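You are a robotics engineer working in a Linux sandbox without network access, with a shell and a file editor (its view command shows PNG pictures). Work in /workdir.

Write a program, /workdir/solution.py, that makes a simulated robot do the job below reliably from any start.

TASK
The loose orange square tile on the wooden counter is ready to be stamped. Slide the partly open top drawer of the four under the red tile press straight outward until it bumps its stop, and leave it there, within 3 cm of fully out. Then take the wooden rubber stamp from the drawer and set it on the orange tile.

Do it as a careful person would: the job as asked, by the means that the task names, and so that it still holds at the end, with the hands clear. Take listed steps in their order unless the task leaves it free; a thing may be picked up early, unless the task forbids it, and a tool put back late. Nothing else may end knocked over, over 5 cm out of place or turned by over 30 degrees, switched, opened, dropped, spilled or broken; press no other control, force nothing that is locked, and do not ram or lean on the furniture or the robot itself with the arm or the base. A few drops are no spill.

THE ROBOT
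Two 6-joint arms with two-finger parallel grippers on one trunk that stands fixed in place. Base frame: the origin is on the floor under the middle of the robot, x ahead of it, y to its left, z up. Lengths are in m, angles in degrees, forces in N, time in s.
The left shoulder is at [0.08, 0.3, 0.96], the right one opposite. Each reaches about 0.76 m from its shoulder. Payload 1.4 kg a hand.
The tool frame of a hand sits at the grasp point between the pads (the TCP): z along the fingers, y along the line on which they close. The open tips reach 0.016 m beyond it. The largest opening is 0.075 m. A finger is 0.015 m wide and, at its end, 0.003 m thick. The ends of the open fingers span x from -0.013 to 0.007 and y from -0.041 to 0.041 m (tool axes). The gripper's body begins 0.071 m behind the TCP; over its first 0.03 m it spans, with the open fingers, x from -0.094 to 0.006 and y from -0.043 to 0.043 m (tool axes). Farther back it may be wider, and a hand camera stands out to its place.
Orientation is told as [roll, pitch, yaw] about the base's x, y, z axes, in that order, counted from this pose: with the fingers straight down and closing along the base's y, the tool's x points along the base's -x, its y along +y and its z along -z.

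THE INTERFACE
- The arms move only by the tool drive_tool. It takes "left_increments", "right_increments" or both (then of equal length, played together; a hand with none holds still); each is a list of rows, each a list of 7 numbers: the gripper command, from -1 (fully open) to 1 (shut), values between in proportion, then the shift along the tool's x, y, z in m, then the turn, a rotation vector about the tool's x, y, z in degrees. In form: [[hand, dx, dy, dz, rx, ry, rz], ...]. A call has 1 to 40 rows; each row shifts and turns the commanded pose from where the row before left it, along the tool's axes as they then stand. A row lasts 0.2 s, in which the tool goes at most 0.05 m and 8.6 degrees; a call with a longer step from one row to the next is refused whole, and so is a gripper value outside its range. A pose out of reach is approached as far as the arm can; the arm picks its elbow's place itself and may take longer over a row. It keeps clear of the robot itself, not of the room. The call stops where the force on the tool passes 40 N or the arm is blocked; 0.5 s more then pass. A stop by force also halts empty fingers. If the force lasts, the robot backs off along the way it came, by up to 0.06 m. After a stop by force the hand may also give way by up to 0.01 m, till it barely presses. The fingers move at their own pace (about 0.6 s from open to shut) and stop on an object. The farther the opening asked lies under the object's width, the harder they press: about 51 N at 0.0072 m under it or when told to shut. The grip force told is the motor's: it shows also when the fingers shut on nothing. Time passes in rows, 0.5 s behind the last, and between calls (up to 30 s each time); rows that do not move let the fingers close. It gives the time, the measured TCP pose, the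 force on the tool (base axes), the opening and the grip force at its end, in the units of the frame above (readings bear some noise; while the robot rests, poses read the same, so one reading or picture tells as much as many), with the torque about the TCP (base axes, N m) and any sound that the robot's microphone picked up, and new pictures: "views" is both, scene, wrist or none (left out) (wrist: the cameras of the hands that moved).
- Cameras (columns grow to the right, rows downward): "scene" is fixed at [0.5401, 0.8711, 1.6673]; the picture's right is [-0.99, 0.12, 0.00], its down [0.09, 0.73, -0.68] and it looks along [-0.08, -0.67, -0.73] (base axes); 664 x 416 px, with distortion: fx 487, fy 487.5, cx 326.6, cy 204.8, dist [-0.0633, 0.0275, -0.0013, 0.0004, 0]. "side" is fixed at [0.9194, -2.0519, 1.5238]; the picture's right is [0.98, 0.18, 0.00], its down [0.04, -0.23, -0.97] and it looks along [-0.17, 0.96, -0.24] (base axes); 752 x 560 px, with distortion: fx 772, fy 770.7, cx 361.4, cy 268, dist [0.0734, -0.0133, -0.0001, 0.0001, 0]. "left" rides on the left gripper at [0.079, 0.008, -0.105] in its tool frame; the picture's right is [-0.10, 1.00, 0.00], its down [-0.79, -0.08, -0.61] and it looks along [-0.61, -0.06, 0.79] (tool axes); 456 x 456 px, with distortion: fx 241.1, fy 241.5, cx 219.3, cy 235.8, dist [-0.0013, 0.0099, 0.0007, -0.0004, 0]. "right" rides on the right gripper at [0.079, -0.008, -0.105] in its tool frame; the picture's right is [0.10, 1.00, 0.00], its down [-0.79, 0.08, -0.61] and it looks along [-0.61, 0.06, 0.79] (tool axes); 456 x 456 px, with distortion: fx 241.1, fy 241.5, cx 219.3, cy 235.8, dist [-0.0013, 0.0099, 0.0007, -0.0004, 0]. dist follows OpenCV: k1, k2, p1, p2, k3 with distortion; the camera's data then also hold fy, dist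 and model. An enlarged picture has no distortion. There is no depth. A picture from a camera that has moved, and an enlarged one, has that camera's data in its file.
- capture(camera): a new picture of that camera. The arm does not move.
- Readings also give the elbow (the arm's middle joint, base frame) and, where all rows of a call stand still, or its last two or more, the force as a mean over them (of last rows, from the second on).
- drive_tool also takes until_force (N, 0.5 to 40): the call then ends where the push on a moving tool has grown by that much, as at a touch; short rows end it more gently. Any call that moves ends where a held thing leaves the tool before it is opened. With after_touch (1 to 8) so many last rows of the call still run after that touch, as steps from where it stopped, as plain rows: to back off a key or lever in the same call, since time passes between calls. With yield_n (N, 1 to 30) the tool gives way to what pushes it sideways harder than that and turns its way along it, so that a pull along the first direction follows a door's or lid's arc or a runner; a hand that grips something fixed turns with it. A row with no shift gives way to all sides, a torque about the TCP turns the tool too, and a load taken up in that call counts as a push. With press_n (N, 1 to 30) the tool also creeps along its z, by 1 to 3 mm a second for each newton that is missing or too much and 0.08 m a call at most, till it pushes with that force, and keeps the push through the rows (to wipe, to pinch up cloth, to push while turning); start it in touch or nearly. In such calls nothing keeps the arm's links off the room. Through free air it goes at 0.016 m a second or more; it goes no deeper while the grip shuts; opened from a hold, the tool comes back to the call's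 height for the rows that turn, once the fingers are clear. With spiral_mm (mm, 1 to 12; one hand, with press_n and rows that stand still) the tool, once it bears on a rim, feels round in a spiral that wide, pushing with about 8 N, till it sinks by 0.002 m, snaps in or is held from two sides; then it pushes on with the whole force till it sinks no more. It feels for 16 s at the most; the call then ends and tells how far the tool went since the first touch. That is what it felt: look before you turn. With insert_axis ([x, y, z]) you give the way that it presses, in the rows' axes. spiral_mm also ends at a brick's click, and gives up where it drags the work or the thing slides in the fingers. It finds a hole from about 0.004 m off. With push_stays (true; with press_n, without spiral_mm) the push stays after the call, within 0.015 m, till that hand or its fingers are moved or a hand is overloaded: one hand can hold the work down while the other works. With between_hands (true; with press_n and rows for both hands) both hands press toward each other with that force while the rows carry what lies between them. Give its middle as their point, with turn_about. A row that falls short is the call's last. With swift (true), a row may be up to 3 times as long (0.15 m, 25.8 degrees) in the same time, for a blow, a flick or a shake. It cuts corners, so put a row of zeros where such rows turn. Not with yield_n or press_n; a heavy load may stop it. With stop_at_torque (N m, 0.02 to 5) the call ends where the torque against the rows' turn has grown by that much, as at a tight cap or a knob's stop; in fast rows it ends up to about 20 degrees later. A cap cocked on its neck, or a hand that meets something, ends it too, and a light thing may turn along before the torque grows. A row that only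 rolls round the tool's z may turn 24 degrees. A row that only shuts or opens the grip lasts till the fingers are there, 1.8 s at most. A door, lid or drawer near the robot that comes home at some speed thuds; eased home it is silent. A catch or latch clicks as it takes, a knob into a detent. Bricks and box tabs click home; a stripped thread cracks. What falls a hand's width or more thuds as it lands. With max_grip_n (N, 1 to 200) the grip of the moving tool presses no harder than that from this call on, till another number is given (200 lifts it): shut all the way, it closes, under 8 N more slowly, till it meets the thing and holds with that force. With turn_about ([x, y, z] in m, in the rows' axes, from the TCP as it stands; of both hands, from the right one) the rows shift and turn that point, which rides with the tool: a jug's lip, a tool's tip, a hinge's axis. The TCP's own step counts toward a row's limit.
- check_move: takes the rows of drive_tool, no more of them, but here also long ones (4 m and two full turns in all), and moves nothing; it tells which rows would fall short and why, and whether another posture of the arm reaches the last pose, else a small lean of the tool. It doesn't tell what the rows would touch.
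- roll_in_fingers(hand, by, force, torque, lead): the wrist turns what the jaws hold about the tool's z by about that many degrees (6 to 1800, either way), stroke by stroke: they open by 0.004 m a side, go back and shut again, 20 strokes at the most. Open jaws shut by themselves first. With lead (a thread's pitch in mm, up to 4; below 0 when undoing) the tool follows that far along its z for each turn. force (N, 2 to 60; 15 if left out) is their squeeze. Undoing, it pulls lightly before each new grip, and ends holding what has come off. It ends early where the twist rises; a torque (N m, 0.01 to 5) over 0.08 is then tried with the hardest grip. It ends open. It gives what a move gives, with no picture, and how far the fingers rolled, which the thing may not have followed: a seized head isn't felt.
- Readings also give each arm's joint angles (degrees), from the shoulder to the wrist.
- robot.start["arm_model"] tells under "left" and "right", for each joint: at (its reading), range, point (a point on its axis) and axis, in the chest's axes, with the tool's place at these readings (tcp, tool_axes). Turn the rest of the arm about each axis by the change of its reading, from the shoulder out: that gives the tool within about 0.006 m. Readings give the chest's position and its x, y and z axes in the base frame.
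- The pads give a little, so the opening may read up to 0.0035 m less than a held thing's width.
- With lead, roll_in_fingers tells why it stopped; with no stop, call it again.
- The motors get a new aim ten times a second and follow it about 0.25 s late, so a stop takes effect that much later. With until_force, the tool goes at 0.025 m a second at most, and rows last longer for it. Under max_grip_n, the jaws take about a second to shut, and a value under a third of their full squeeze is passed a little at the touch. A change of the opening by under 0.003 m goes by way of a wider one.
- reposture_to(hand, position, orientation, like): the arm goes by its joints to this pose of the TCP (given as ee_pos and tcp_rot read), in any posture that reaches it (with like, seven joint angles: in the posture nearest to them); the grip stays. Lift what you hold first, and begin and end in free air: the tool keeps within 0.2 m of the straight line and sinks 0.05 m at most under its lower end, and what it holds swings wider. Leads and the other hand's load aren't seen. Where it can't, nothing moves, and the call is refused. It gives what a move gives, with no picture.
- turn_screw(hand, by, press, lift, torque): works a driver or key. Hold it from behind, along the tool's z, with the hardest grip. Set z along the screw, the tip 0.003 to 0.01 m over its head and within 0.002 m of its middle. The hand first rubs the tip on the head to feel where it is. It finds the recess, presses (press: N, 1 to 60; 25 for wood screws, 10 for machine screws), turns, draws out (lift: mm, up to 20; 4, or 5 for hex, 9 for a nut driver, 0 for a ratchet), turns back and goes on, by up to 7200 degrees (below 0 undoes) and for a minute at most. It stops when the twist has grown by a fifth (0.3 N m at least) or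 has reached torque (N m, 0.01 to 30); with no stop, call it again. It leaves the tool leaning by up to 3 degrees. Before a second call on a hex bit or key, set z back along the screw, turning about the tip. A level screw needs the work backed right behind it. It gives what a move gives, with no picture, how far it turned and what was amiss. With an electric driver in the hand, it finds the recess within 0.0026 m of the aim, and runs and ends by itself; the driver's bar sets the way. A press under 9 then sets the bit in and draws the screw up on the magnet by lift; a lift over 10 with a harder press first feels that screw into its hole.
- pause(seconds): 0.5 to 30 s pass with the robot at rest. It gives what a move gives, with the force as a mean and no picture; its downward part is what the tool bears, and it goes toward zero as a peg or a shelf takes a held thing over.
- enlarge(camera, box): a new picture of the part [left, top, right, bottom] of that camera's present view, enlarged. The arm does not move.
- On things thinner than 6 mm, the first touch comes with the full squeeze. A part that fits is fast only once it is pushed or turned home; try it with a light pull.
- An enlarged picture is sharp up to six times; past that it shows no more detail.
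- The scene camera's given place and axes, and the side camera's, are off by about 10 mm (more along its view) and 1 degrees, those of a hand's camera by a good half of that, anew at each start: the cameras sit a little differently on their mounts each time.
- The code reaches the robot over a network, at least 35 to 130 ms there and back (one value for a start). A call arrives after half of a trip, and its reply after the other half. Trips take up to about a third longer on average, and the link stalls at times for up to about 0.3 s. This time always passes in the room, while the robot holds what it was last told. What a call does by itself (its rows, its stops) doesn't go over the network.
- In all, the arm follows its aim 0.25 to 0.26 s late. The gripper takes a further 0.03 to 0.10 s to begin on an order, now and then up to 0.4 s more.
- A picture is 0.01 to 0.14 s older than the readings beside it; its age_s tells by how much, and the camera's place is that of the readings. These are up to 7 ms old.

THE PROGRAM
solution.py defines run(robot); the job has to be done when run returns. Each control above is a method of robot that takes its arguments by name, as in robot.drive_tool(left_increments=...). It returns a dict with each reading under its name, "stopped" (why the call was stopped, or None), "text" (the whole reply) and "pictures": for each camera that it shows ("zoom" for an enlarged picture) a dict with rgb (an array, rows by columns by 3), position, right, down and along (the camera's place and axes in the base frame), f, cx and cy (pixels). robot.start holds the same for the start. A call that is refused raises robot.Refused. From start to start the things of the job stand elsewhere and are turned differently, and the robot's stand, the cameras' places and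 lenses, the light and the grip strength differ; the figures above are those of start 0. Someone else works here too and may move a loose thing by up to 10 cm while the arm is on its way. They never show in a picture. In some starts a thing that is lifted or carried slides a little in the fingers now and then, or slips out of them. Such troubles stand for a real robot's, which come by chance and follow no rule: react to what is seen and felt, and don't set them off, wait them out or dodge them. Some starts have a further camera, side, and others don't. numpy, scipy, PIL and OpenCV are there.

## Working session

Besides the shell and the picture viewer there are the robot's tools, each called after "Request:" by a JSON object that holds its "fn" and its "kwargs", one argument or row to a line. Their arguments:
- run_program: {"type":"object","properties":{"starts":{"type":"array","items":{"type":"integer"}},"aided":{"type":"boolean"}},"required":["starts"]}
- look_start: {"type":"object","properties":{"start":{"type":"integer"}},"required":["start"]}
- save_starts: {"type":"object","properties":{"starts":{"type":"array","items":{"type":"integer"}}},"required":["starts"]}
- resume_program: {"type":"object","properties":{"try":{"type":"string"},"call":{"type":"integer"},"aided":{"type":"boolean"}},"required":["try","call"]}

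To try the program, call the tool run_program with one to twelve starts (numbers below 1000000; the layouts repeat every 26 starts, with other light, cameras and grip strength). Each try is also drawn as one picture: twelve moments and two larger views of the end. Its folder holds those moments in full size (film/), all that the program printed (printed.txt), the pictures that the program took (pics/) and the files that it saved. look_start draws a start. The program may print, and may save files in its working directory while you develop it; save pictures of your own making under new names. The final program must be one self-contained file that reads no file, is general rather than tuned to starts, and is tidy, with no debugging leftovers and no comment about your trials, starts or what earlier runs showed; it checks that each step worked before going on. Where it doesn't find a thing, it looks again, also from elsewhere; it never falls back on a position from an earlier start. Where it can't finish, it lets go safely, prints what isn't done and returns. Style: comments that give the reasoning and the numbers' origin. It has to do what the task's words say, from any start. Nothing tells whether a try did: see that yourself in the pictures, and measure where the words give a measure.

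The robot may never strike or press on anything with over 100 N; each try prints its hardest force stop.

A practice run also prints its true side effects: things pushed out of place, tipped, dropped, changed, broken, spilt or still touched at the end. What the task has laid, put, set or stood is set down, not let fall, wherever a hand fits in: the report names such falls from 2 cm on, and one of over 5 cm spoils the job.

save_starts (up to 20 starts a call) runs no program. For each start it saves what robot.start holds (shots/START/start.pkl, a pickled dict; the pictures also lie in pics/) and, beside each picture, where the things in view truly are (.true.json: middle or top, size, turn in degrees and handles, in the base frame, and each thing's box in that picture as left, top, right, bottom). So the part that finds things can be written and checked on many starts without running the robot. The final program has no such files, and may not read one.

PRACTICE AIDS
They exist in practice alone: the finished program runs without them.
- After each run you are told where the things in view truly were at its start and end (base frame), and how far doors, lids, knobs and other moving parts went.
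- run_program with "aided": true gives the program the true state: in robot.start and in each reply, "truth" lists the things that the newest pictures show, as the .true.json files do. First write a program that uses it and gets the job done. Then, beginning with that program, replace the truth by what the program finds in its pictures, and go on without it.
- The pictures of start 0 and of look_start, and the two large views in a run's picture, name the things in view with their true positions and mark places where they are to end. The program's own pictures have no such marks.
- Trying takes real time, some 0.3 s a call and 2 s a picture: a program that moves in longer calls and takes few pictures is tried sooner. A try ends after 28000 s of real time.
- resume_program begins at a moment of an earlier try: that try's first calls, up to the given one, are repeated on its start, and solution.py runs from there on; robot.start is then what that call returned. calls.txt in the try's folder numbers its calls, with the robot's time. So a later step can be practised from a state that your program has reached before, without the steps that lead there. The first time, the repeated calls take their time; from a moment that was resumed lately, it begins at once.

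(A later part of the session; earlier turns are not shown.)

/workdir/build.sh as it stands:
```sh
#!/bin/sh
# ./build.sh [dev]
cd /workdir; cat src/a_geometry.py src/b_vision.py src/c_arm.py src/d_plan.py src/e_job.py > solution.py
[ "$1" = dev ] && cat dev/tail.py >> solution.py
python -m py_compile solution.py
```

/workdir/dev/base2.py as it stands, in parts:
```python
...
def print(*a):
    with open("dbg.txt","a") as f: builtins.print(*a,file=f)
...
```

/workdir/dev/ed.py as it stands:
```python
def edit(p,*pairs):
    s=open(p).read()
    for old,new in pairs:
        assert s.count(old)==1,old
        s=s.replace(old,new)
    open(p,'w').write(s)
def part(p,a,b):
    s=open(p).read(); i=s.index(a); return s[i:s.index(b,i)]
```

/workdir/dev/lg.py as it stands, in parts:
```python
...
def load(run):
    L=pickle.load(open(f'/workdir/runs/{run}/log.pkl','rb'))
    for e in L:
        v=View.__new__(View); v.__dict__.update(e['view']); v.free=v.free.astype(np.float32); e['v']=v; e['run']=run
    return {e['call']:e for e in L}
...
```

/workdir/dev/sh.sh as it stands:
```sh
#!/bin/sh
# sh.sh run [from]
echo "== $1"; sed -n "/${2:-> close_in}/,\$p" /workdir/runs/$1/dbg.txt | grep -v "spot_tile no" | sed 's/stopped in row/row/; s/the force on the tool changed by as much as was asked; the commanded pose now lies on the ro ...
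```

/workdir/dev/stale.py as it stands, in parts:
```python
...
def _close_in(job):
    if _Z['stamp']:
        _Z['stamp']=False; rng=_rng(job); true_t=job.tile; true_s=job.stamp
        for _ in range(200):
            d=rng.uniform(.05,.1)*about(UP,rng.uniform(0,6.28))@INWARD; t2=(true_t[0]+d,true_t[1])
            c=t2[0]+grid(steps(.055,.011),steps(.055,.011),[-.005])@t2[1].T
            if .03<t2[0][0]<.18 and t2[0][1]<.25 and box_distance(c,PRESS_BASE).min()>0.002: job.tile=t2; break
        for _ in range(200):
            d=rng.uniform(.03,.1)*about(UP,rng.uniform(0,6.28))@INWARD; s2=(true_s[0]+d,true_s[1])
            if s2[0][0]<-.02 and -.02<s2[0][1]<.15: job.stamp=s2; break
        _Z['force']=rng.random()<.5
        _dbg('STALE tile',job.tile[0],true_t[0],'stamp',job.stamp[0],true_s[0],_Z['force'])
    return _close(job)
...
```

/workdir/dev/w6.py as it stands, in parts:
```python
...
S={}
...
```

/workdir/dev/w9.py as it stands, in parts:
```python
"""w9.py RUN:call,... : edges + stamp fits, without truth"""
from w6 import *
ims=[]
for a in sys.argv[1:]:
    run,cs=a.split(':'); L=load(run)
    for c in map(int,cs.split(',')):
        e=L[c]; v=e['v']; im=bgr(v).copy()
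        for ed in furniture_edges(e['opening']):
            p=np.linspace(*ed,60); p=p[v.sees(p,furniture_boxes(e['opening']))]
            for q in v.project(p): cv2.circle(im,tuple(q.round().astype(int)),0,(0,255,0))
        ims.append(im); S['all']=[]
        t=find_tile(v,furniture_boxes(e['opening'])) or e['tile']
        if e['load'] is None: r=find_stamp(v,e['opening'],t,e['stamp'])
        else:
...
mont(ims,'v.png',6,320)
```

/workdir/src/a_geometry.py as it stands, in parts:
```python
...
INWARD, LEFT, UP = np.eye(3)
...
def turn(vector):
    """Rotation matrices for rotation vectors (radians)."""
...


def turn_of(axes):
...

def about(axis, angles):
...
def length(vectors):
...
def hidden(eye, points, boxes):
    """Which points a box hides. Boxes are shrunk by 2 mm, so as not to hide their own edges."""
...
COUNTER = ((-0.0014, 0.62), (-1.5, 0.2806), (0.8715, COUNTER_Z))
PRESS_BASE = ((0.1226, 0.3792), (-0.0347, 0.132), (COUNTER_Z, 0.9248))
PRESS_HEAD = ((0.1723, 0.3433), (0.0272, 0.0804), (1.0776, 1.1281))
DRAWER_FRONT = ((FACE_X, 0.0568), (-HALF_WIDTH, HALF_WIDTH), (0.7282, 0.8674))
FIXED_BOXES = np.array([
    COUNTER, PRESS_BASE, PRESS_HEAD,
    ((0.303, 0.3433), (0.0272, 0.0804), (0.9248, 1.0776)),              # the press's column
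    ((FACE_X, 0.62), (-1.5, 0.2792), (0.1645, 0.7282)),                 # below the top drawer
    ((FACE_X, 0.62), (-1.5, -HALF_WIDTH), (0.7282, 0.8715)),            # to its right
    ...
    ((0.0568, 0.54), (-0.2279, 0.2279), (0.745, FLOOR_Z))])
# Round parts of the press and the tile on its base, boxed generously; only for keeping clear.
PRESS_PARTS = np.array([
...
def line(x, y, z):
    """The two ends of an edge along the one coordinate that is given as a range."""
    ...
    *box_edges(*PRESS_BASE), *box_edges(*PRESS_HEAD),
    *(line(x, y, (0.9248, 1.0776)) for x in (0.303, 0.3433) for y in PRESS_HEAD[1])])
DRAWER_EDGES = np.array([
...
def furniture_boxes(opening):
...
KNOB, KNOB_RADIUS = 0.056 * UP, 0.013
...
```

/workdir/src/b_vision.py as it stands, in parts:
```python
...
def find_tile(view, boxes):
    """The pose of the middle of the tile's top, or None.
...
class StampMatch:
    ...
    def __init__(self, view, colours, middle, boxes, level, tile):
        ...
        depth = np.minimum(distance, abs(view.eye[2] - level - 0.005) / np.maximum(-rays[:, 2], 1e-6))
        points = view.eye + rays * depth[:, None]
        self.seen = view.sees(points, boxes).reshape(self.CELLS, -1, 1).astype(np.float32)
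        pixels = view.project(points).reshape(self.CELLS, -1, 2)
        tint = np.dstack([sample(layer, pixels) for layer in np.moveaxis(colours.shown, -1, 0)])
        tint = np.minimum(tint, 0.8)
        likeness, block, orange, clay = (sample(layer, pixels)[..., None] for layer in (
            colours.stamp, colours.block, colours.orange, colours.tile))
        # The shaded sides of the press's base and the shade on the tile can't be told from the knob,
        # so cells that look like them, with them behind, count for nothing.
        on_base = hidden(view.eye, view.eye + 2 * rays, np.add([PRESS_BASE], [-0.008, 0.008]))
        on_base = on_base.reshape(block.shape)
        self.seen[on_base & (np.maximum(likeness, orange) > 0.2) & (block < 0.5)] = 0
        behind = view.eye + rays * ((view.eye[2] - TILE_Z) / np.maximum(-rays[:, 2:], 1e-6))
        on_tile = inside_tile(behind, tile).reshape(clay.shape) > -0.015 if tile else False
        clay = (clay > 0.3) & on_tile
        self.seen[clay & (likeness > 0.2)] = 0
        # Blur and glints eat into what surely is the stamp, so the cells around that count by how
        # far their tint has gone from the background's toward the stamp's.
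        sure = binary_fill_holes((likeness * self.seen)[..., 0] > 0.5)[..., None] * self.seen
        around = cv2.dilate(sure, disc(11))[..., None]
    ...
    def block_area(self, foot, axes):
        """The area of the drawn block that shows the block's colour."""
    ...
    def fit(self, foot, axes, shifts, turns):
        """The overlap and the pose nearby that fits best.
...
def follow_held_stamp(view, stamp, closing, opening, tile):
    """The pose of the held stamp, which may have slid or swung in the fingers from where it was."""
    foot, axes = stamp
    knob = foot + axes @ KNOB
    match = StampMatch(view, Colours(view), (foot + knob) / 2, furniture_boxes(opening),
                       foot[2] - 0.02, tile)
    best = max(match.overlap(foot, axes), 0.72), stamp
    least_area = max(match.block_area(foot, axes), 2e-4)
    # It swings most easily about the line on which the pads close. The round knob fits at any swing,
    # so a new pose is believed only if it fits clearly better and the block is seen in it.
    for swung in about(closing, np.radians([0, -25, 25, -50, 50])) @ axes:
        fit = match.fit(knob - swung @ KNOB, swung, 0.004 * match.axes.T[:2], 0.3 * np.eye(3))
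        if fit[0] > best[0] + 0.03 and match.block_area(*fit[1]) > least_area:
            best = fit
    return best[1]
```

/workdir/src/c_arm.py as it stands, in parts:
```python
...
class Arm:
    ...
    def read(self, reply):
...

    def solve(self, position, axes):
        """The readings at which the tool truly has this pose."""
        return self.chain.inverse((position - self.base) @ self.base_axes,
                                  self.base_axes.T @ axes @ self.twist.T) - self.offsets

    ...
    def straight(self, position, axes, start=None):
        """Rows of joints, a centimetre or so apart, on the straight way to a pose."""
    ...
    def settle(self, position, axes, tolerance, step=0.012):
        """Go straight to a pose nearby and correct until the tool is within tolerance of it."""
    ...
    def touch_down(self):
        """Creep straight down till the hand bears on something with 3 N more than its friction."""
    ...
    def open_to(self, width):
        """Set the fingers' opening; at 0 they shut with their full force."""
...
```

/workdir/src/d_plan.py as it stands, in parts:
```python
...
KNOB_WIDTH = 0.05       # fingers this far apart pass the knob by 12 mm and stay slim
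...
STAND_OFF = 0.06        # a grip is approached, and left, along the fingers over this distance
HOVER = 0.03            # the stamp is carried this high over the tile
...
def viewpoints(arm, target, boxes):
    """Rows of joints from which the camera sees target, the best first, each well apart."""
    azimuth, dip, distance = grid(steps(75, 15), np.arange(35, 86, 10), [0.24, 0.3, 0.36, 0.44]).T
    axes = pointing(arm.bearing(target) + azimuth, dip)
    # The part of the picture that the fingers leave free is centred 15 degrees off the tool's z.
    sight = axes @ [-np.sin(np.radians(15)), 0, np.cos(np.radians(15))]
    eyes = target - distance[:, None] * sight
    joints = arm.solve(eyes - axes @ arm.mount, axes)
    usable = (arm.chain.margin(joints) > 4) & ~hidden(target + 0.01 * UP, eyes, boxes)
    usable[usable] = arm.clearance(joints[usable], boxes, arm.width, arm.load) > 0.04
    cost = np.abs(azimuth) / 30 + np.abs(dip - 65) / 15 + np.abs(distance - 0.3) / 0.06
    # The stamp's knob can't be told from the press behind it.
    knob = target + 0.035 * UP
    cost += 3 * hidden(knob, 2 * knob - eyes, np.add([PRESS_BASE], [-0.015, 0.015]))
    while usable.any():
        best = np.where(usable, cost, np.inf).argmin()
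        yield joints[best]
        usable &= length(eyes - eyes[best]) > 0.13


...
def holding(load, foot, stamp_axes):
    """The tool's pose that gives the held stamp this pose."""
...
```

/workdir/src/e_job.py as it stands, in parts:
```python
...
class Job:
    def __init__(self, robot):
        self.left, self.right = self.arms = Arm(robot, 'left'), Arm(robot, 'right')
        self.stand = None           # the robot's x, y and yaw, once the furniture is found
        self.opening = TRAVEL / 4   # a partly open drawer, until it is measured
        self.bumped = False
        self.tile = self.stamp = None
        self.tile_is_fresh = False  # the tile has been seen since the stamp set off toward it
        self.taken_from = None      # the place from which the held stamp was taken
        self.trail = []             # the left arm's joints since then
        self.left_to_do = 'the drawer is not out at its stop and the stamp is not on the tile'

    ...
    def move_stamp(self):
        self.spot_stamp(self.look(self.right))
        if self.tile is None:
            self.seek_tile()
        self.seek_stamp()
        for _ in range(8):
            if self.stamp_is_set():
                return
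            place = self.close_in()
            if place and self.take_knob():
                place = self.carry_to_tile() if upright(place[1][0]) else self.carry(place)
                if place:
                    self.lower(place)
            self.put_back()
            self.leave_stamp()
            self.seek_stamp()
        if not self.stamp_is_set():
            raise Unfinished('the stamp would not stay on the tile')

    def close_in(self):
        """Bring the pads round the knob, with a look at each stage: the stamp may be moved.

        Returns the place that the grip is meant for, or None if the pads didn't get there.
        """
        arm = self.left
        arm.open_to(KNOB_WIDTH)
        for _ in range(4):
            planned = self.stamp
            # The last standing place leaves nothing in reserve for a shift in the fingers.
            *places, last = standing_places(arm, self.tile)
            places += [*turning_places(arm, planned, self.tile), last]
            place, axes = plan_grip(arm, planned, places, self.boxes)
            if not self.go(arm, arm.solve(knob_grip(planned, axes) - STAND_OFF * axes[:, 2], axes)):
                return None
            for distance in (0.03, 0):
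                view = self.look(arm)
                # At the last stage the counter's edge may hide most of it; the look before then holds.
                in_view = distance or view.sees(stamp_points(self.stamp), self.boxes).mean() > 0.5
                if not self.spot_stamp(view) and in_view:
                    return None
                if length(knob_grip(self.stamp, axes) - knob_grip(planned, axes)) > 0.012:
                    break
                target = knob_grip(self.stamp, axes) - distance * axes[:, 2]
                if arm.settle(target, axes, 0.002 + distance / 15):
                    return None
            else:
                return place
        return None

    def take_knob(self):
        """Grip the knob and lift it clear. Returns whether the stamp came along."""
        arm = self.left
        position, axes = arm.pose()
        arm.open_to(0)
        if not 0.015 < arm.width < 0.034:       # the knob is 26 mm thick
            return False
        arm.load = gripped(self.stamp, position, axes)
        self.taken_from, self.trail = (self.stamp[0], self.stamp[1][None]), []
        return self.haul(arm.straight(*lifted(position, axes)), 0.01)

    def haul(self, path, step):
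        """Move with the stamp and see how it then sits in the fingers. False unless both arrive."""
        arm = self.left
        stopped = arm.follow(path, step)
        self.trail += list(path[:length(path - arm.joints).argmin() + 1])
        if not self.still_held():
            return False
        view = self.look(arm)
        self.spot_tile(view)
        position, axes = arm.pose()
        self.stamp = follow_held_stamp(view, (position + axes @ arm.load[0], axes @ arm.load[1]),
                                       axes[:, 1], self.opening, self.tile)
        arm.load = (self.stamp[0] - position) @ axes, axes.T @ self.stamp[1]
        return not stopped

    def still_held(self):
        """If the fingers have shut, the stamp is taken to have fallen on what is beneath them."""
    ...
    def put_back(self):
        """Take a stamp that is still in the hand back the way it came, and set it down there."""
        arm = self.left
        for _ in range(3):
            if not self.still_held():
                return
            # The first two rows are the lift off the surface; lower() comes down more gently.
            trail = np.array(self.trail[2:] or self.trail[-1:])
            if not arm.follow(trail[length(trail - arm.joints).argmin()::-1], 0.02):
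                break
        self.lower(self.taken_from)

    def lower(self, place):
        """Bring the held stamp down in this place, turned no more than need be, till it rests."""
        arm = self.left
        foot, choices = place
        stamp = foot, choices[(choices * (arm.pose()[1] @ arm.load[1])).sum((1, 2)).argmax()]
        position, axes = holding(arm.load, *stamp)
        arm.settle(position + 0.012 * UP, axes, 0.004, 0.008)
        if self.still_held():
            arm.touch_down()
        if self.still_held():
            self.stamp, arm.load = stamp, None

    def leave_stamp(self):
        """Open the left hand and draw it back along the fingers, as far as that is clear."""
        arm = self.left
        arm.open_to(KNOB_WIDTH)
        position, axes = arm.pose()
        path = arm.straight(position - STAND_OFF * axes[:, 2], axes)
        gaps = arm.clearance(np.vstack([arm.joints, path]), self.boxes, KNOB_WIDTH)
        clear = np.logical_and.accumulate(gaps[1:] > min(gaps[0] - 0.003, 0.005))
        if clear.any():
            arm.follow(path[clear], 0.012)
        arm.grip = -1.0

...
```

```bash
cd /workdir; dev/sh.sh 027_start18 'STALE' 165 | grep -v "spot_tile\|look r" | head -120
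```

```text
== 027_start18
 68.8 STALE tile [0.121 0.239 0.921] [0.071 0.201 0.921] stamp [-0.076 0.045 0.759] [-0.075 0.014 0.759] True
 68.8 > close_in
 71.2 plan_grip to [0.121 0.239 0.921] 72 az -5 dip 40 roll -0 slant -0 gap 0.043 q [ 24. 62. 56. 33. 132. 51.] 
 76.8 look l #40 fit 0.66 d [-2 -1 -1] mm 0.9 deg op 
 76.8 spot_stamp True ov 0.89 mid [-0.075 0.015 0.794] tilt 0 yaw 53 TRUE [-0.076 0.018 0.795] yaw 53.0 tilt 0 
 76.8 plan_grip to [0.121 0.239 0.921] 72 az -5 dip 40 roll -0 slant -0 gap 0.043 q [ 25. 72. 36. 43. 133. 52.] 
 80.3 look l #43 fit 0.67 d [-3 0 0] mm 0.3 deg op 
 80.3 spot_stamp True ov 0.90 mid [-0.078 0.016 0.794] tilt 0 yaw 53 TRUE [-0.076 0.018 0.795] yaw 53.0 tilt 0 
 83.4 settle l err [-0.5 0.5 -0.8] mm 0.5 deg 
 84.5 look l #47 fit 0.67 d [-1 0 0] mm 0.4 deg op 
 84.5 spot_stamp True ov 0.89 mid [-0.075 0.017 0.794] tilt 0 yaw 52 TRUE [-0.076 0.018 0.795] yaw 53.0 tilt 0 
 91.8 settle l err [ 0.5 0.2 -3.2] mm 0.2 deg 
 93.2 open_to l 0.0251 at [-0.079 0.019 0.81 ] az -5 dip 40 roll 0 slant 0 
 97.4 look l #58 fit 0.63 d [1 1 1] mm 0.9 deg op 
 97.4 haul held True w 0.0248 ov 0.90 mid [-0.101 0.021 0.816] tilt 8 yaw 51 TRUE [-0.1 0.023 0.814] yaw 55.0 tilt 6 
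 97.4 > carry_to_tile
106.8 look l #62 fit 0.59 d [ 1 -3 -1] mm 0.7 deg op 
106.8 haul held True w 0.0248 ov 0.89 mid [0.119 0.237 0.987] tilt 1 yaw 65 TRUE [0.114 0.24 0.987] yaw 69.0 tilt 6 
114.2 look l #66 fit 0.66 d [-5 1 0] mm 0.7 deg op 
114.2 haul held True w 0.0248 ov 0.88 mid [0.049 0.242 1.036] tilt 0 yaw 61 TRUE [0.05 0.245 1.036] yaw 64.0 tilt 6 
119.0 look l #70 fit 0.61 d [ 1 -1 1] mm 0.2 deg op 
119.0 haul held True w 0.0248 ov 0.90 mid [0.068 0.201 0.99 ] tilt 0 yaw 60 TRUE [0.069 0.203 0.989] yaw 63.0 tilt 6 
119.0 FORCED put back
119.0 > put_back
137.7 > lower
144.5 settle l err [-0.1 3.3 -1. ] mm 0.5 deg 
148.3 touch_down -> [-0.079 0.017 0.814] F [-6.8, 3.4, 3.3] TRUE [-0.072 0.019 0.796] yaw 55.0 tilt 6 | time_s: 148.3 left_ee_pos: [0.6502, 0.1344, 0.8163] left_tcp_
149.6 > leave_stamp
154.3 > seek_stamp
159.7 look l #85 fit 0.59 d [ 3 1 -1] mm 1.0 deg op 
159.7 spot_stamp True ov 0.94 mid [-0.068 0.014 0.794] tilt 0 yaw 55 TRUE [-0.068 0.018 0.795] yaw 55.0 tilt 0 
159.7 > close_in
162.1 plan_grip to [0.063 0.2 0.921] 72 az -40 dip 35 roll -0 slant -0 gap 0.030 q [ 20. 53. 81. -9. 109. 13.] 
167.0 look l #89 fit 0.65 d [ 1 0 -1] mm 0.4 deg op 
167.0 spot_stamp True ov 0.89 mid [-0.067 0.012 0.794] tilt 0 yaw 57 TRUE [-0.068 0.018 0.795] yaw 55.0 tilt 0 
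169.0 settle l err [-2.9 -1.1 0.8] mm 0.4 deg 
170.1 look l #92 fit 0.67 d [-1 1 0] mm 0.4 deg op 
170.1 spot_stamp True ov 0.88 mid [-0.067 0.015 0.794] tilt 0 yaw 55 TRUE [-0.068 0.018 0.795] yaw 55.0 tilt 0 
173.1 settle l err [0.3 0.1 0.4] mm 0.1 deg 
174.5 open_to l 0.0256 at [-0.071 0.018 0.815] az -40 dip 35 roll -0 slant -0 
178.7 look l #99 fit 0.63 d [-1 2 -1] mm 0.5 deg op 
178.7 haul held True w 0.0256 ov 0.90 mid [-0.087 0.036 0.815] tilt 3 yaw 58 TRUE [-0.083 0.038 0.816] yaw 55.0 tilt 1 
178.7 > carry_to_tile
188.0 look l #103 fit 0.47 d [-1 -2 0] mm 0.5 deg op 
188.0 haul held True w 0.0257 ov 0.77 mid [0.048 0.199 0.986] tilt 29 yaw 122 TRUE [0.058 0.199 0.985] yaw 78.0 tilt 5 
188.0 plan_carry None 
188.0 plan_carry None 
188.0 plan_carry None 
188.0 > put_back
197.7 > lower
222.6 STOP call 112 row 6 (left hand): the arm was blocked (hand on something outside); the commanded pose is now the measured one [[-5.5, 1.2, 3.1]]
222.6 follow l #112 err [ 0. -2. 1. -6. -0. -1.] margin 22 end [ 6. 60. 97. -64. 53. -9.]
222.6 settle l err [-0. -5.5 35.6] mm 7.5 deg 
226.5 touch_down -> [-0.063 0.011 0.862] F [-4.8, 0.9, 6.4] TRUE [-0.057 -0.004 0.847] yaw 6.0 tilt 38 | time_s: 226.5 left_ee_pos: [0.663, 0.1425, 0.8698] left_tcp_
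227.8 > leave_stamp
232.1 > seek_stamp
238.5 follow l #118 err [ -1. 9. -16. 10. -1. 0.] margin 7 end [16. 51. 38. 64. 89. -2.]
239.7 look l #120 fit 0.54 d [5 3 0] mm 0.6 deg op 
239.7 spot_stamp True ov 0.87 mid [0.036 0.018 0.773] tilt 90 yaw 153 TRUE [0.035 0.025 0.773] yaw -207.0 tilt 89 
246.6 look l #123 fit 0.57 d [-2 -1 3] mm 0.6 deg op 
246.6 spot_stamp True ov 0.89 mid [0.033 0.019 0.773] tilt 90 yaw 152 TRUE [0.035 0.025 0.773] yaw -207.0 tilt 89 
246.6 > close_in
249.0 > put_back
249.0 > leave_stamp
```

View /workdir/runs/027_start18/film.png

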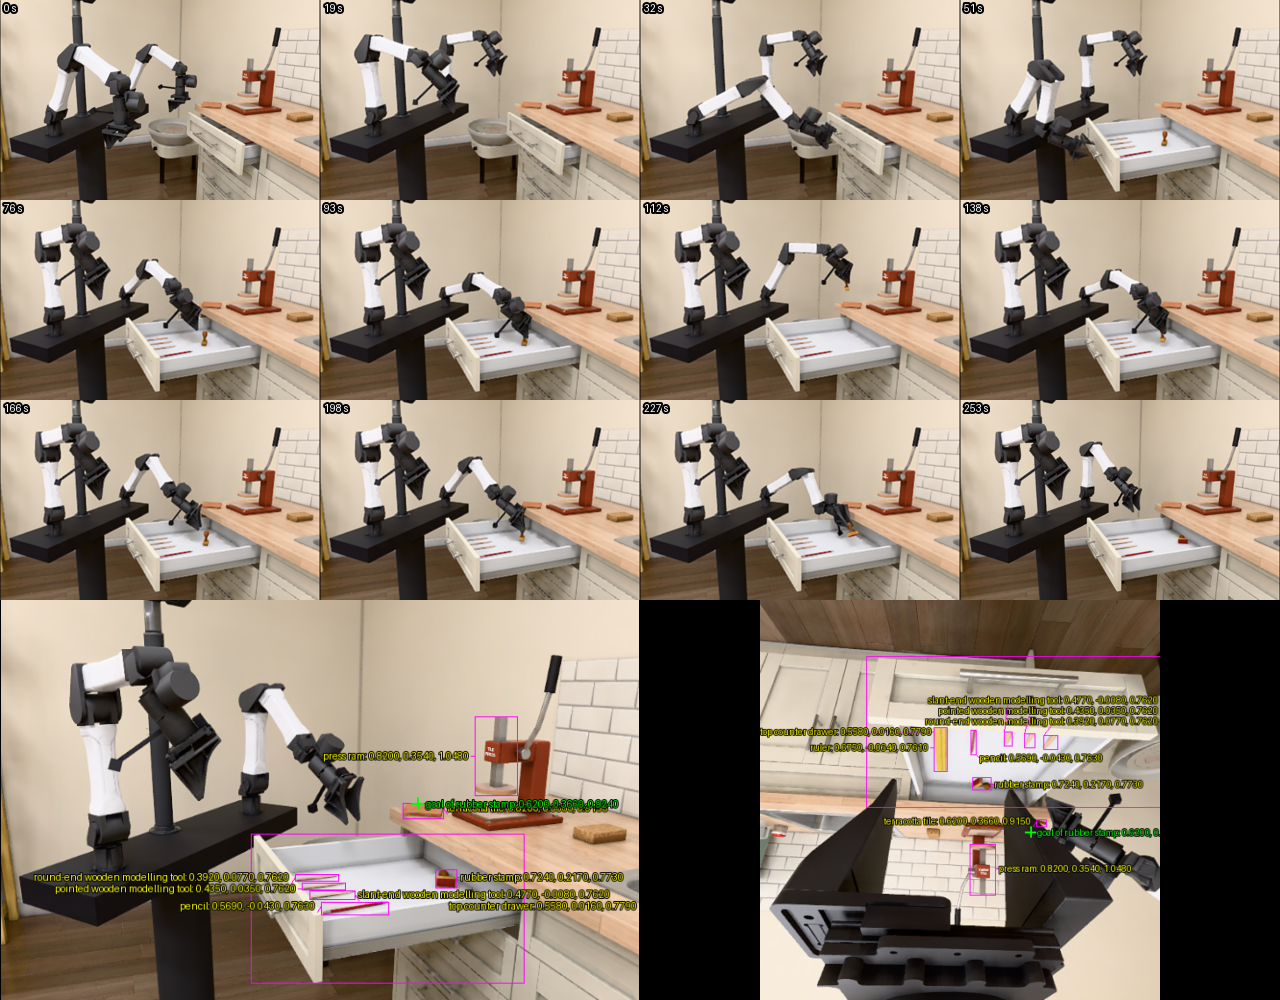

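```bash
cd /workdir; ./build.sh; cat dev/y6.py; cd dev; python w9.py 027_start18:99,103; python - <<'E'
from PIL import Image
im=Image.open('/workdir/dev/v.png'); print(im.size)
E
```

```text
from w6 import *
ims=[]
for run in sys.argv[1:]:
    L=load(run)
    for c,e in L.items():
        if e['load'] is None or e['hand']!='left': continue
        v=e['v']; p,R=e['pose']; exp=(p+R@e['load'][0],R@e['load'][1]); t=find_tile(v,furniture_boxes(e['opening'])) or e['tile']
        S['all']=[]; r=follow_held_stamp(v,exp,R[:,1],e['opening'],t); tilt=lambda s:np.degrees(np.arccos(min(1,s[1][2,2])))
        m=S['all'][-1][2]; sl=lambda s:np.degrees(np.arcsin(s[1][:,2]@R[:,1]))
        print(run[9:],c,'exp ov %.2f tilt %.0f slant %.0f |'%(m.overlap(*exp),tilt(exp),sl(exp)),' '.join('%.2f t%.0f s%.0f a%.1f;'%(o,tilt(q),sl(q),1e4*m.block_area(*q)) for o,q,_ in sorted(S['all'],key=lambda x:-x[0])[:3]),'area %.1f'%(1e4*m.block_area(*exp)))
        ims+=[bgr(v)[100:300,130:330],show(m,exp),show(m,max(S['all'],key=lambda x:x[0])[1])]
mont(ims,'v.png',6,250)
027_start18 99 [-0.177  0.126  0.833] [('0.90', [-0.087, 0.036, 0.815], 4), ('0.90', [-0.087, 0.036, 0.815], 3), ('0.90', [-0.087, 0.036, 0.815], 3), ('0.90', [-0.087, 0.035, 0.815], 3), ('0.90', [-0.087, 0.036, 0.815], 3)]
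027_start18 103 [-0.059  0.249  0.997] [('0.77', [0.048, 0.199, 0.986], 29), ('0.74', [0.056, 0.197, 0.985], 5), ('0.73', [0.056, 0.197, 0.985], 6), ('0.73', [0.05, 0.2, 0.986], 24), ('0.73', [0.056, 0.197, 0.985], 5)]
(1920, 320)
```

View /workdir/dev/v.png

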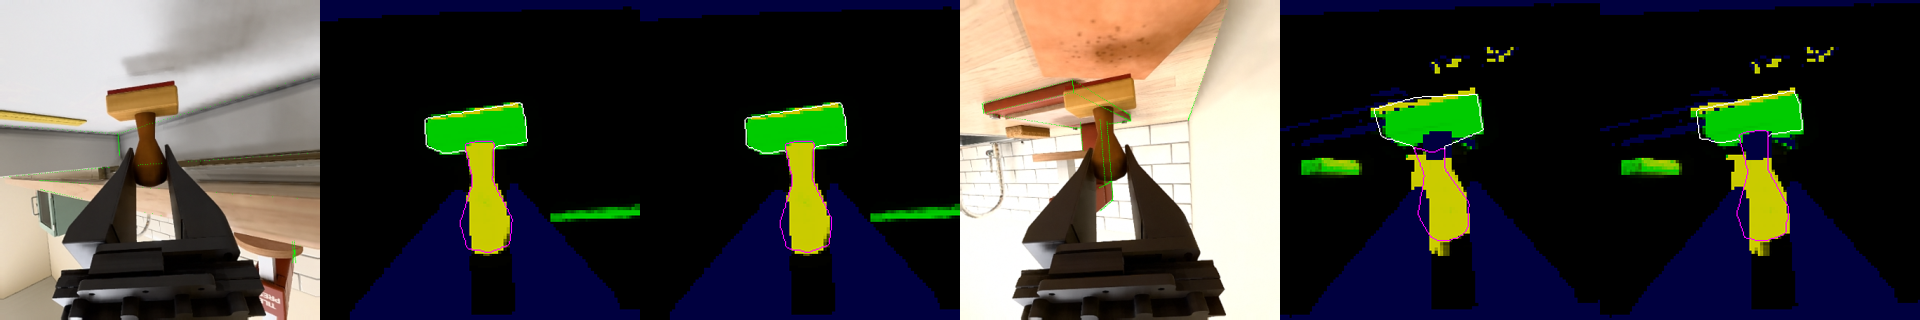

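```bash
cd /workdir; cp solution.py dev/sol_before.py; cat > /tmp/e3.py <<'E'
import sys; sys.path.insert(0,'dev')
from ed import *
edit('src/a_geometry.py',
("""DRAWER_FRONT = (""","""PRESS_COLUMN = ((0.303, 0.3433), (0.0272, 0.0804), (0.9248, 1.0776))
DRAWER_FRONT = ("""),
("""    COUNTER, PRESS_BASE, PRESS_HEAD,
    ((0.303, 0.3433), (0.0272, 0.0804), (0.9248, 1.0776)),              # the press's column
""","""    COUNTER, PRESS_BASE, PRESS_HEAD, PRESS_COLUMN,
"""),
("""    *(line(x, y, (0.9248, 1.0776)) for x in (0.303, 0.3433) for y in PRESS_HEAD[1])])""",
"""    *(line(x, y, PRESS_COLUMN[2]) for x, y in product(*PRESS_COLUMN[:2]))])"""),
("""# Round parts of the press and""","""# The press's red parts, with room for the error of a camera's pose.
RED_PARTS = np.add([PRESS_BASE, PRESS_HEAD, PRESS_COLUMN], [-0.008, 0.008])
# Round parts of the press and"""))
edit('src/b_vision.py',
("""        # The shaded sides of the press's base and the shade on the tile can't be told from the knob,
        # so cells that look like them, with them behind, count for nothing.
        on_base = hidden(view.eye, view.eye + 2 * rays, np.add([PRESS_BASE], [-0.008, 0.008]))
        on_base = on_base.reshape(block.shape)
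        self.seen[on_base & (""","""        # The shaded sides of the press and the shade on the tile can't be told from the knob, so
        # cells that look like them, with them behind, count for nothing.
        on_press = hidden(view.eye, view.eye + 2 * rays, RED_PARTS).reshape(block.shape)
        self.seen[on_press & ("""),
(part('src/b_vision.py',"    best = max(match.overlap(foot, axes), 0.72), stamp","    return best[1]"),
"""    best = max(match.overlap(foot, axes), 0.72) + 0.03, stamp
    least_area = max(match.block_area(foot, axes), 2e-4)
    # It swings most easily about the line on which the pads close. The round knob fits at any swing,
    # so a new pose must show the block, and fit better by 0.03 and by 0.1 for each radian of turn.
    for swung in about(closing, np.radians([0, -25, 25, -50, 50])) @ axes:
        overlap, pose = match.fit(knob - swung @ KNOB, swung, 0.004 * match.axes.T[:2], 0.3 * np.eye(3))
        merit = overlap - 0.1 * length(turn_of(pose[1] @ axes.T))
        if merit > best[0] and match.block_area(*pose) > least_area:
            best = merit, pose
"""))
edit('src/d_plan.py',("np.add([PRESS_BASE], [-0.015, 0.015]))","RED_PARTS + [-0.007, 0.007])"))
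E
python /tmp/e3.py; ./build.sh; head -20 dev/w5.py; cat > dev/a3.py <<'E'
"""held views: false changes, and how well a real swing / slide is recovered"""
from w6 import *
import glob,os
runs=sorted(sum((glob.glob('/workdir/runs/'+p+'*') for p in sys.argv[2:]),[]))[int(sys.argv[1])::2]
res={}
for d in runs:
    run=os.path.basename(d); L=load(run)
    for c,e in L.items():
        if e['load'] is None or e['hand']!='left': continue
        v=e['v']; p,R=e['pose']; exp=(p+R@e['load'][0],R@e['load'][1]); t=find_tile(v,furniture_boxes(e['opening'])) or e['tile']
        if exp[1][2,2]<.8: continue
        r=follow_held_stamp(v,exp,R[:,1],e['opening'],t)
        dt=lambda a,b:np.degrees(np.arccos(min(1,a[1][:,2]@b[1][:,2])))
        res.setdefault(0,[]).append(dt(r,exp))
        if dt(r,exp)>8: print(run,c,'changed %.0f tilt now %.0f'%(dt(r,exp),np.degrees(np.arccos(min(1,r[1][2,2])))),'true',e['true'].get('rubber stamp',{}).get('tilt'),flush=True)
        if len(res[0])%2: continue
        for a in (-40,-20,20,40):
            sw=about(R[:,1],np.radians(a))@r[1]; w=(r[0]+(r[1]-sw)@KNOB,sw)
            res.setdefault(a,[]).append(dt(follow_held_stamp(v,w,R[:,1],e['opening'],t),r))
for a,x in res.items(): x=np.array(x); print(a,len(x),'within 10: %.2f'%(x<10).mean(),'max %.0f'%x.max())
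E
cd dev; (timeout 570 python a3.py 0 018 025 026 027 > /tmp/y0.txt 2>&1 & timeout 570 python a3.py 1 018 025 026 027 > /tmp/y1.txt 2>&1; wait; cat /tmp/y0.txt /tmp/y1.txt)
```

```text
from w3 import *
def old():
    D=pickle.load(open('/workdir/dev/old.pkl','rb'))
    for e in D:
        v=View.__new__(View); v.__dict__.update(e['view']); v.free=v.free.astype(np.float32); e['v']=v
        yaw=lambda R:np.degrees(turn_of(R)[2])+45
        e['true']={'o':np.zeros(3),'rubber stamp':dict(centre=C45@(e['stamp'][0]+.0355*UP),yaw=yaw(e['stamp'][1]),tilt=0),'terracotta tile':dict(centre=C45@(e['tile'][0]-.006*UP),yaw=yaw(e['tile'][1]),tilt=0)}
    return D
if __name__=='__main__':
    np.set_printoptions(precision=2)
    D=old()
    for s in sorted({e['s'] for e in D}):
        P={}
        for e in D:
            if e['s']==s and e['tag'][0]=='L':
                e['v'].rgb=cv2.GaussianBlur(e['v'].rgb.astype(np.float32),(0,0),.7)
                for k,p in labelled(e).items(): P.setdefault(k,[]).append(p)
        T={}
        for k in P:
            l=np.log(lin(np.vstack(P[k]))+1e-4); T[k]=l[:,:2]-l[:,1:]
0 43 within 10: 1.00 max 4
-40 21 within 10: 0.29 max 40
-20 21 within 10: 0.38 max 20
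20 21 within 10: 0.29 max 20
40 21 within 10: 0.24 max 40
018_start155 50 changed 18 tilt now 18 true None
0 45 within 10: 0.98 max 18
-40 22 within 10: 0.55 max 40
-20 22 within 10: 0.73 max 20
20 22 within 10: 0.59 max 20
40 22 within 10: 0.50 max 40
```

```bash
cd /workdir/dev; cat > a4.py <<'E'
"""held views: dump all candidate fits so that acceptance rules can be compared"""
from w6 import *
import glob,os
runs=sorted(sum((glob.glob('/workdir/runs/'+p+'*') for p in sys.argv[2:]),[]))[int(sys.argv[1])::2]
out=[]
dt=lambda a,b:np.degrees(np.arccos(min(1,a[1][:,2]@b[1][:,2])))
for d in runs:
    run=os.path.basename(d)
    if not os.path.exists(d+'/log.pkl'): continue
    L=load(run)
    for c,e in L.items():
        if e['load'] is None or e['hand']!='left': continue
        v=e['v']; p,R=e['pose']; exp=(p+R@e['load'][0],R@e['load'][1]); t=find_tile(v,furniture_boxes(e['opening'])) or e['tile']
        if exp[1][2,2]<.9: continue
        for a in (0,-40,-20,20,40):
            sw=about(R[:,1],np.radians(a))@exp[1]; w=(exp[0]+(exp[1]-sw)@KNOB,sw)
            S['all']=[]; follow_held_stamp(v,w,R[:,1],e['opening'],t); m=S['all'][-1][2]
            out.append(dict(run=run,c=c,a=a,ov=m.overlap(*w),area=m.block_area(*w),fits=[(o,length(turn_of(q[1]@w[1].T)),dt(q,exp),m.block_area(*q),abs(turn_of(q[1]@w[1].T)@R[:,1])) for o,q,_ in S['all']]))
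pickle.dump(out,open('/tmp/a4_%s.pkl'%sys.argv[1],'wb'))
E
(timeout 570 python a4.py 0 014 018 021 025 026 027 & timeout 570 python a4.py 1 014 018 021 025 026 027; wait)
cat > a5.py <<'E'
import pickle,numpy as np
D=pickle.load(open('/tmp/a4_0.pkl','rb'))+pickle.load(open('/tmp/a4_1.pkl','rb'))
for pen,side,floor,mg in [(0,0,.72,.03),(.05,0,.72,.03),(.1,0,.72,.03),(0,.1,.72,.03),(0,.2,.72,.03),(0,.1,.77,.03),(0,.1,.77,.02),(0,0,.77,.03)]:
    res={}; bad=[]
    for e in D:
        best=(max(e['ov'],floor)+mg,abs(e['a']))
        for o,ang,err,ar,sw in e['fits']:
            m=o-pen*ang-side*np.sqrt(max(ang**2-sw**2,0))
            if m>best[0] and ar>max(e['area'],2e-4): best=(m,err)
        res.setdefault(e['a'],[]).append(best[1])
        if e['a']==0 and best[1]>10: bad.append((e['run'],e['c'],round(best[1])))
    print(pen,side,floor,mg,{a:'%.2f'%(np.array(x)<12).mean() for a,x in res.items()},len(res[0]),bad)
print([e for e in D if e['run']=='027_start18' and e['c']==103 and e['a']==0])
E
python a5.py
```

```text
0 0 0.72 0.03 {0: '0.99', -40: '0.60', -20: '0.61', 20: '0.55', 40: '0.43'} 155 [('018_start155', 50, 19)]
0.05 0 0.72 0.03 {0: '0.99', -40: '0.58', -20: '0.61', 20: '0.52', 40: '0.39'} 155 [('018_start155', 50, 19)]
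0.1 0 0.72 0.03 {0: '0.99', -40: '0.53', -20: '0.59', 20: '0.47', 40: '0.36'} 155 [('018_start155', 50, 18)]
0 0.1 0.72 0.03 {0: '0.99', -40: '0.60', -20: '0.61', 20: '0.55', 40: '0.42'} 155 [('018_start155', 50, 19)]
0 0.2 0.72 0.03 {0: '1.00', -40: '0.59', -20: '0.61', 20: '0.52', 40: '0.41'} 155 []
0 0.1 0.77 0.03 {0: '1.00', -40: '0.55', -20: '0.56', 20: '0.50', 40: '0.39'} 155 []
0 0.1 0.77 0.02 {0: '1.00', -40: '0.57', -20: '0.57', 20: '0.51', 40: '0.40'} 155 []
0 0 0.77 0.03 {0: '0.99', -40: '0.56', -20: '0.56', 20: '0.50', 40: '0.40'} 155 [('018_start155', 50, 19)]
[{'run': '027_start18', 'c': 103, 'a': 0, 'ov': np.float64(0.6097823796649492), 'area': np.float64(0.0007772236720187358), 'fits': [(np.float64(0.7975861951608905), np.float64(0.11387358004169502), np.float64(3.166696396079761), np.float64(0.0008506185292952702), np.float64(0.013346511091328348)), (np.float64(0.7991675215494549), np.float64(0.10247377749131066), np.float64(3.1221659176184824), np.float64(0.0008500275194943147), np.float64(0.017620252690754207)), (np.float64(0.7497809296479206), np.float64(0.44946408094392754), np.float64(25.17893622804423), np.float64(0.0008491211492520443), np.float64(0.4391518355620526)), (np.float64(0.7993680954525956), np.float64(0.13831382430324218), np.float64(3.6606072319651943), np.float64(0.0008545250159449844), np.float64(0.031588345190571195)), (np.float64(0.7911745216312154), np.float64(0.9844269230003799), np.float64(30.87377014943843), np.float64(0.0008799479994889813), np.float64(0.5455552510261296))]}]
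```

```bash
cd /workdir; cat > /tmp/e4.py <<'E'
import sys; sys.path.insert(0,'dev')
from ed import *
edit('src/e_job.py',
("self.taken_from = None      # the place from which the held stamp was taken","self.taken_from = None      # the left hand's pose when it gripped the stamp"),
("self.taken_from, self.trail = (self.stamp[0], self.stamp[1][None]), []","self.taken_from, self.trail = (position, axes), []"),
("""                if place:
                    self.lower(place)
""","""                if place:
                    self.set_down(place)
"""),
(part('src/e_job.py',"        self.lower(self.taken_from)","    def leave_stamp"),
'''        self.lower(*self.taken_from)

    def set_down(self, place):
        """Lower the held stamp into this place, turned no more than need be."""
        arm = self.left
        foot, choices = place
        likeness = (choices * (arm.pose()[1] @ arm.load[1])).sum((1, 2))
        self.lower(*holding(arm.load, foot, choices[likeness.argmax()]))

    def lower(self, position, axes):
        """Bring the hand down to this pose till the stamp rests; if it can't get there, it holds on."""
        arm = self.left
        arm.settle(position + 0.012 * UP, axes, 0.004, 0.008)
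        if self.still_held() and length(arm.pose()[0] - position) < HOVER:
            arm.touch_down()
            if self.still_held():
                self.stamp, arm.load = arm.load_pose(), None

'''),
("""        arm.open_to(KNOB_WIDTH)
        position, axes = arm.pose()
        path = arm.straight(position - STAND_OFF""","""        arm.open_to(KNOB_WIDTH)
        arm.load = None
        position, axes = arm.pose()
        path = arm.straight(position - STAND_OFF"""),
("""        self.stamp = follow_held_stamp(view, (position + axes @ arm.load[0], axes @ arm.load[1]),
                                       axes[:, 1], self.opening, self.tile)
""","""        self.stamp = follow_held_stamp(view, arm.load_pose(), axes[:, 1], self.opening, self.tile)
"""),
("(choices * (arm.pose()[1] @ arm.load[1])).sum((1, 2))","(choices * arm.load_pose()[1]).sum((1, 2))"),
)
edit('src/c_arm.py',
('''    def solve(self, position, axes):''','''    def load_pose(self):
        position, axes = self.pose()
        return position + axes @ self.load[0], axes @ self.load[1]

    def solve(self, position, axes):'''))
E
python /tmp/e4.py; sed -n '/def confirm_stamp/,/def seek_stamp/p' src/e_job.py; grep -n "self.stamp" src/e_job.py
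```

```text
    def confirm_stamp(self):
        """Look from one place after another till a view agrees with the stamp's last pose."""
        for view in self.views_of(self.left, [self.stamp[0] + 0.02 * UP]):
            foot, axes = self.stamp
            tile_seen = self.spot_tile(view)
            if (self.spot_stamp(view) and length(self.stamp[0] - foot) < 0.025
                    and self.stamp[1][:, 2] @ axes[:, 2] > 0.9):
                if foot[2] > COUNTER_Z - 0.02 and not tile_seen:
                    self.seek_tile()
                return True
        return False

    def seek_stamp(self):
15:        self.tile = self.stamp = None
68:        if self.stamp and not arm.load:
69:            points = stamp_points(self.stamp)
135:        stamp = find_stamp(view, self.opening, self.tile, self.stamp)
136:        self.stamp = stamp or self.stamp
148:        for view in self.views_of(self.left, [self.stamp[0] + 0.02 * UP]):
149:            foot, axes = self.stamp
151:            if (self.spot_stamp(view) and length(self.stamp[0] - foot) < 0.025
152:                    and self.stamp[1][:, 2] @ axes[:, 2] > 0.9):
160:        if self.stamp and self.confirm_stamp():
246:        foot, axes = self.stamp
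256:            if self.stamp_is_set():
266:        if not self.stamp_is_set():
277:            planned = self.stamp
287:                in_view = distance or view.sees(stamp_points(self.stamp), self.boxes).mean() > 0.5
290:                if length(knob_grip(self.stamp, axes) - knob_grip(planned, axes)) > 0.012:
292:                target = knob_grip(self.stamp, axes) - distance * axes[:, 2]
306:        arm.load = gripped(self.stamp, position, axes)
320:        self.stamp = follow_held_stamp(view, arm.load_pose(), axes[:, 1], self.opening, self.tile)
321:        arm.load = (self.stamp[0] - position) @ axes, axes.T @ self.stamp[1]
332:            self.stamp = np.array([x, y, COUNTER_Z if x > 0 and z > COUNTER_Z else FLOOR_Z]), np.eye(3)
359:                    and self.stamp[1][2, 2] > np.cos(np.radians(10 + 3 * attempt))):
393:                self.stamp, arm.load = arm.load_pose(), None
```

```bash
cd /workdir; python - <<'E'
s=open('/tmp/e4.py').read()
print('load_pose' in open('src/c_arm.py').read(), 'set_down' in open('src/e_job.py').read())
import sys; sys.path.insert(0,'dev')
from ed import *
edit('src/e_job.py',
("self.taken_from = None      # the left hand's pose when it gripped the stamp","self.taken_from = None      # the stamp's pose and the left hand's when it was gripped"),
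("self.taken_from, self.trail = (position, axes), []","self.taken_from, self.trail = (self.stamp, (position, axes)), []"),
(part('src/e_job.py',"        self.lower(*holding(arm.load, foot, choices","    def leave_stamp"),
'''        stamp = foot, choices[likeness.argmax()]
        self.lower(stamp, holding(arm.load, *stamp))

    def lower(self, stamp, tool):
        """Bring stamp and hand down to these poses. A hand that doesn't get there holds on."""
        arm = self.left
        position, axes = tool
        arm.settle(position + 0.012 * UP, axes, 0.004, 0.008)
        if self.still_held() and length(arm.pose()[0] - position) < HOVER:
            arm.touch_down()
            if self.still_held():
                self.stamp, arm.load = stamp, None

'''))
E
./build.sh dev; cat dev/stale.py >> solution.py; sed -n '/def move_stamp/,/def run(self)/p' src/e_job.py | sed -n '1,22p;75,150p'; awk 'length>103{print FILENAME": "FNR": "length}' src/*.py
```

```text
True True
    def move_stamp(self):
        self.spot_stamp(self.look(self.right))
        if self.tile is None:
            self.seek_tile()
        self.seek_stamp()
        for _ in range(8):
            if self.stamp_is_set():
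                return
            place = self.close_in()
            if place and self.take_knob():
                place = self.carry_to_tile() if upright(place[1][0]) else self.carry(place)
                if place:
                    self.set_down(place)
            self.put_back()
            self.leave_stamp()
            self.seek_stamp()
        if not self.stamp_is_set():
            raise Unfinished('the stamp would not stay on the tile')

    def close_in(self):
        """Bring the pads round the knob, with a look at each stage: the stamp may be moved.

    def still_held(self):
        """If the fingers have shut, the stamp is taken to have fallen on what is beneath them."""
        arm = self.left
        if not arm.load:
            return False
        arm.open_to(0)
        if arm.width < 0.008:
            x, y, z = arm.pose()[0]
            self.stamp = np.array([x, y, COUNTER_Z if x > 0 and z > COUNTER_Z else FLOOR_Z]), np.eye(3)
            arm.load = None
        return arm.load is not None

    def carry(self, *places):
        """Bring the stamp just over the first of the places in reach. Returns that one, or None."""
        arm = self.left
        for place in places:
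            path = plan_carry(arm, arm.joints, arm.load, place, self.boxes)
            if path is not None:
                return place if self.haul(path, 0.025) else None
        return None

    def carry_to_tile(self):
        """Bring the stamp upright over the tile, as seen from there. Returns the place, or None."""
        arm = self.left
        # A tile that doesn't show may have been moved; it is looked for from higher up, all round.
        lookouts = [np.array([x, y, 0.05]) for x, y in
                    ((-0.07, 0), (0, 0.07), (0, -0.07), (0.07, 0), (-0.1, 0.1), (-0.1, -0.1))]
        self.tile_is_fresh = False
        for attempt in range(5):
            aimed_at = self.tile[0]
            place = self.carry(*standing_places(arm, self.tile))
            if not place:
                return None
            # Let go at a tilt of up to 30 degrees, it would still settle on its foot.
            if (self.tile_is_fresh and length(self.tile[0] - aimed_at) < 0.02
                    and self.stamp[1][2, 2] > np.cos(np.radians(10 + 3 * attempt))):
                return place[0] + self.tile[0] - aimed_at, place[1]
            while arm.load and lookouts and not self.tile_is_fresh:
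                self.carry((place[0] + lookouts.pop(0), place[1]))
            if not (arm.load and self.tile_is_fresh):
                return None
        return None

    def put_back(self):
        """Take a stamp that is still in the hand back the way it came, and set it down there."""
        arm = self.left
        for _ in range(3):
            if not self.still_held():
                return
            # The first two rows are the lift off the surface; lower() comes down more gently.
            trail = np.array(self.trail[2:] or self.trail[-1:])
            if not arm.follow(trail[length(trail - arm.joints).argmin()::-1], 0.02):
                break
        self.lower(*self.taken_from)

    def set_down(self, place):
        """Lower the held stamp into this place, turned no more than need be."""
        arm = self.left
        foot, choices = place
        likeness = (choices * arm.load_pose()[1]).sum((1, 2))
        stamp = foot, choices[likeness.argmax()]
        self.lower(stamp, holding(arm.load, *stamp))

    def lower(self, stamp, tool):
        """Bring stamp and hand down to these poses. A hand that doesn't get there holds on."""
        arm = self.left
        position, axes = tool
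        arm.settle(position + 0.012 * UP, axes, 0.004, 0.008)
        if self.still_held() and length(arm.pose()[0] - position) < HOVER:
            arm.touch_down()
            if self.still_held():
                self.stamp, arm.load = stamp, None

    def leave_stamp(self):
        """Open the left hand and draw it back along the fingers, as far as that is clear."""
        arm = self.left
src/b_vision.py: 470: 104
```

```bash
cd /workdir; python - <<'E'
import sys; sys.path.insert(0,'dev')
from ed import *
edit('src/b_vision.py',
("""        overlap, pose = match.fit(knob - swung @ KNOB, swung, 0.004 * match.axes.T[:2], 0.3 * np.eye(3))
""","""        overlap, pose = match.fit(knob - swung @ KNOB, swung,
                                  0.004 * match.axes.T[:2], 0.3 * np.eye(3))
"""))
E
sed -i "s/_Z\['force'\]=rng.random()<.5/_Z['force']=True/" dev/stale.py; ./build.sh dev; cat dev/stale.py >> solution.py
```

```text
(no output)
```

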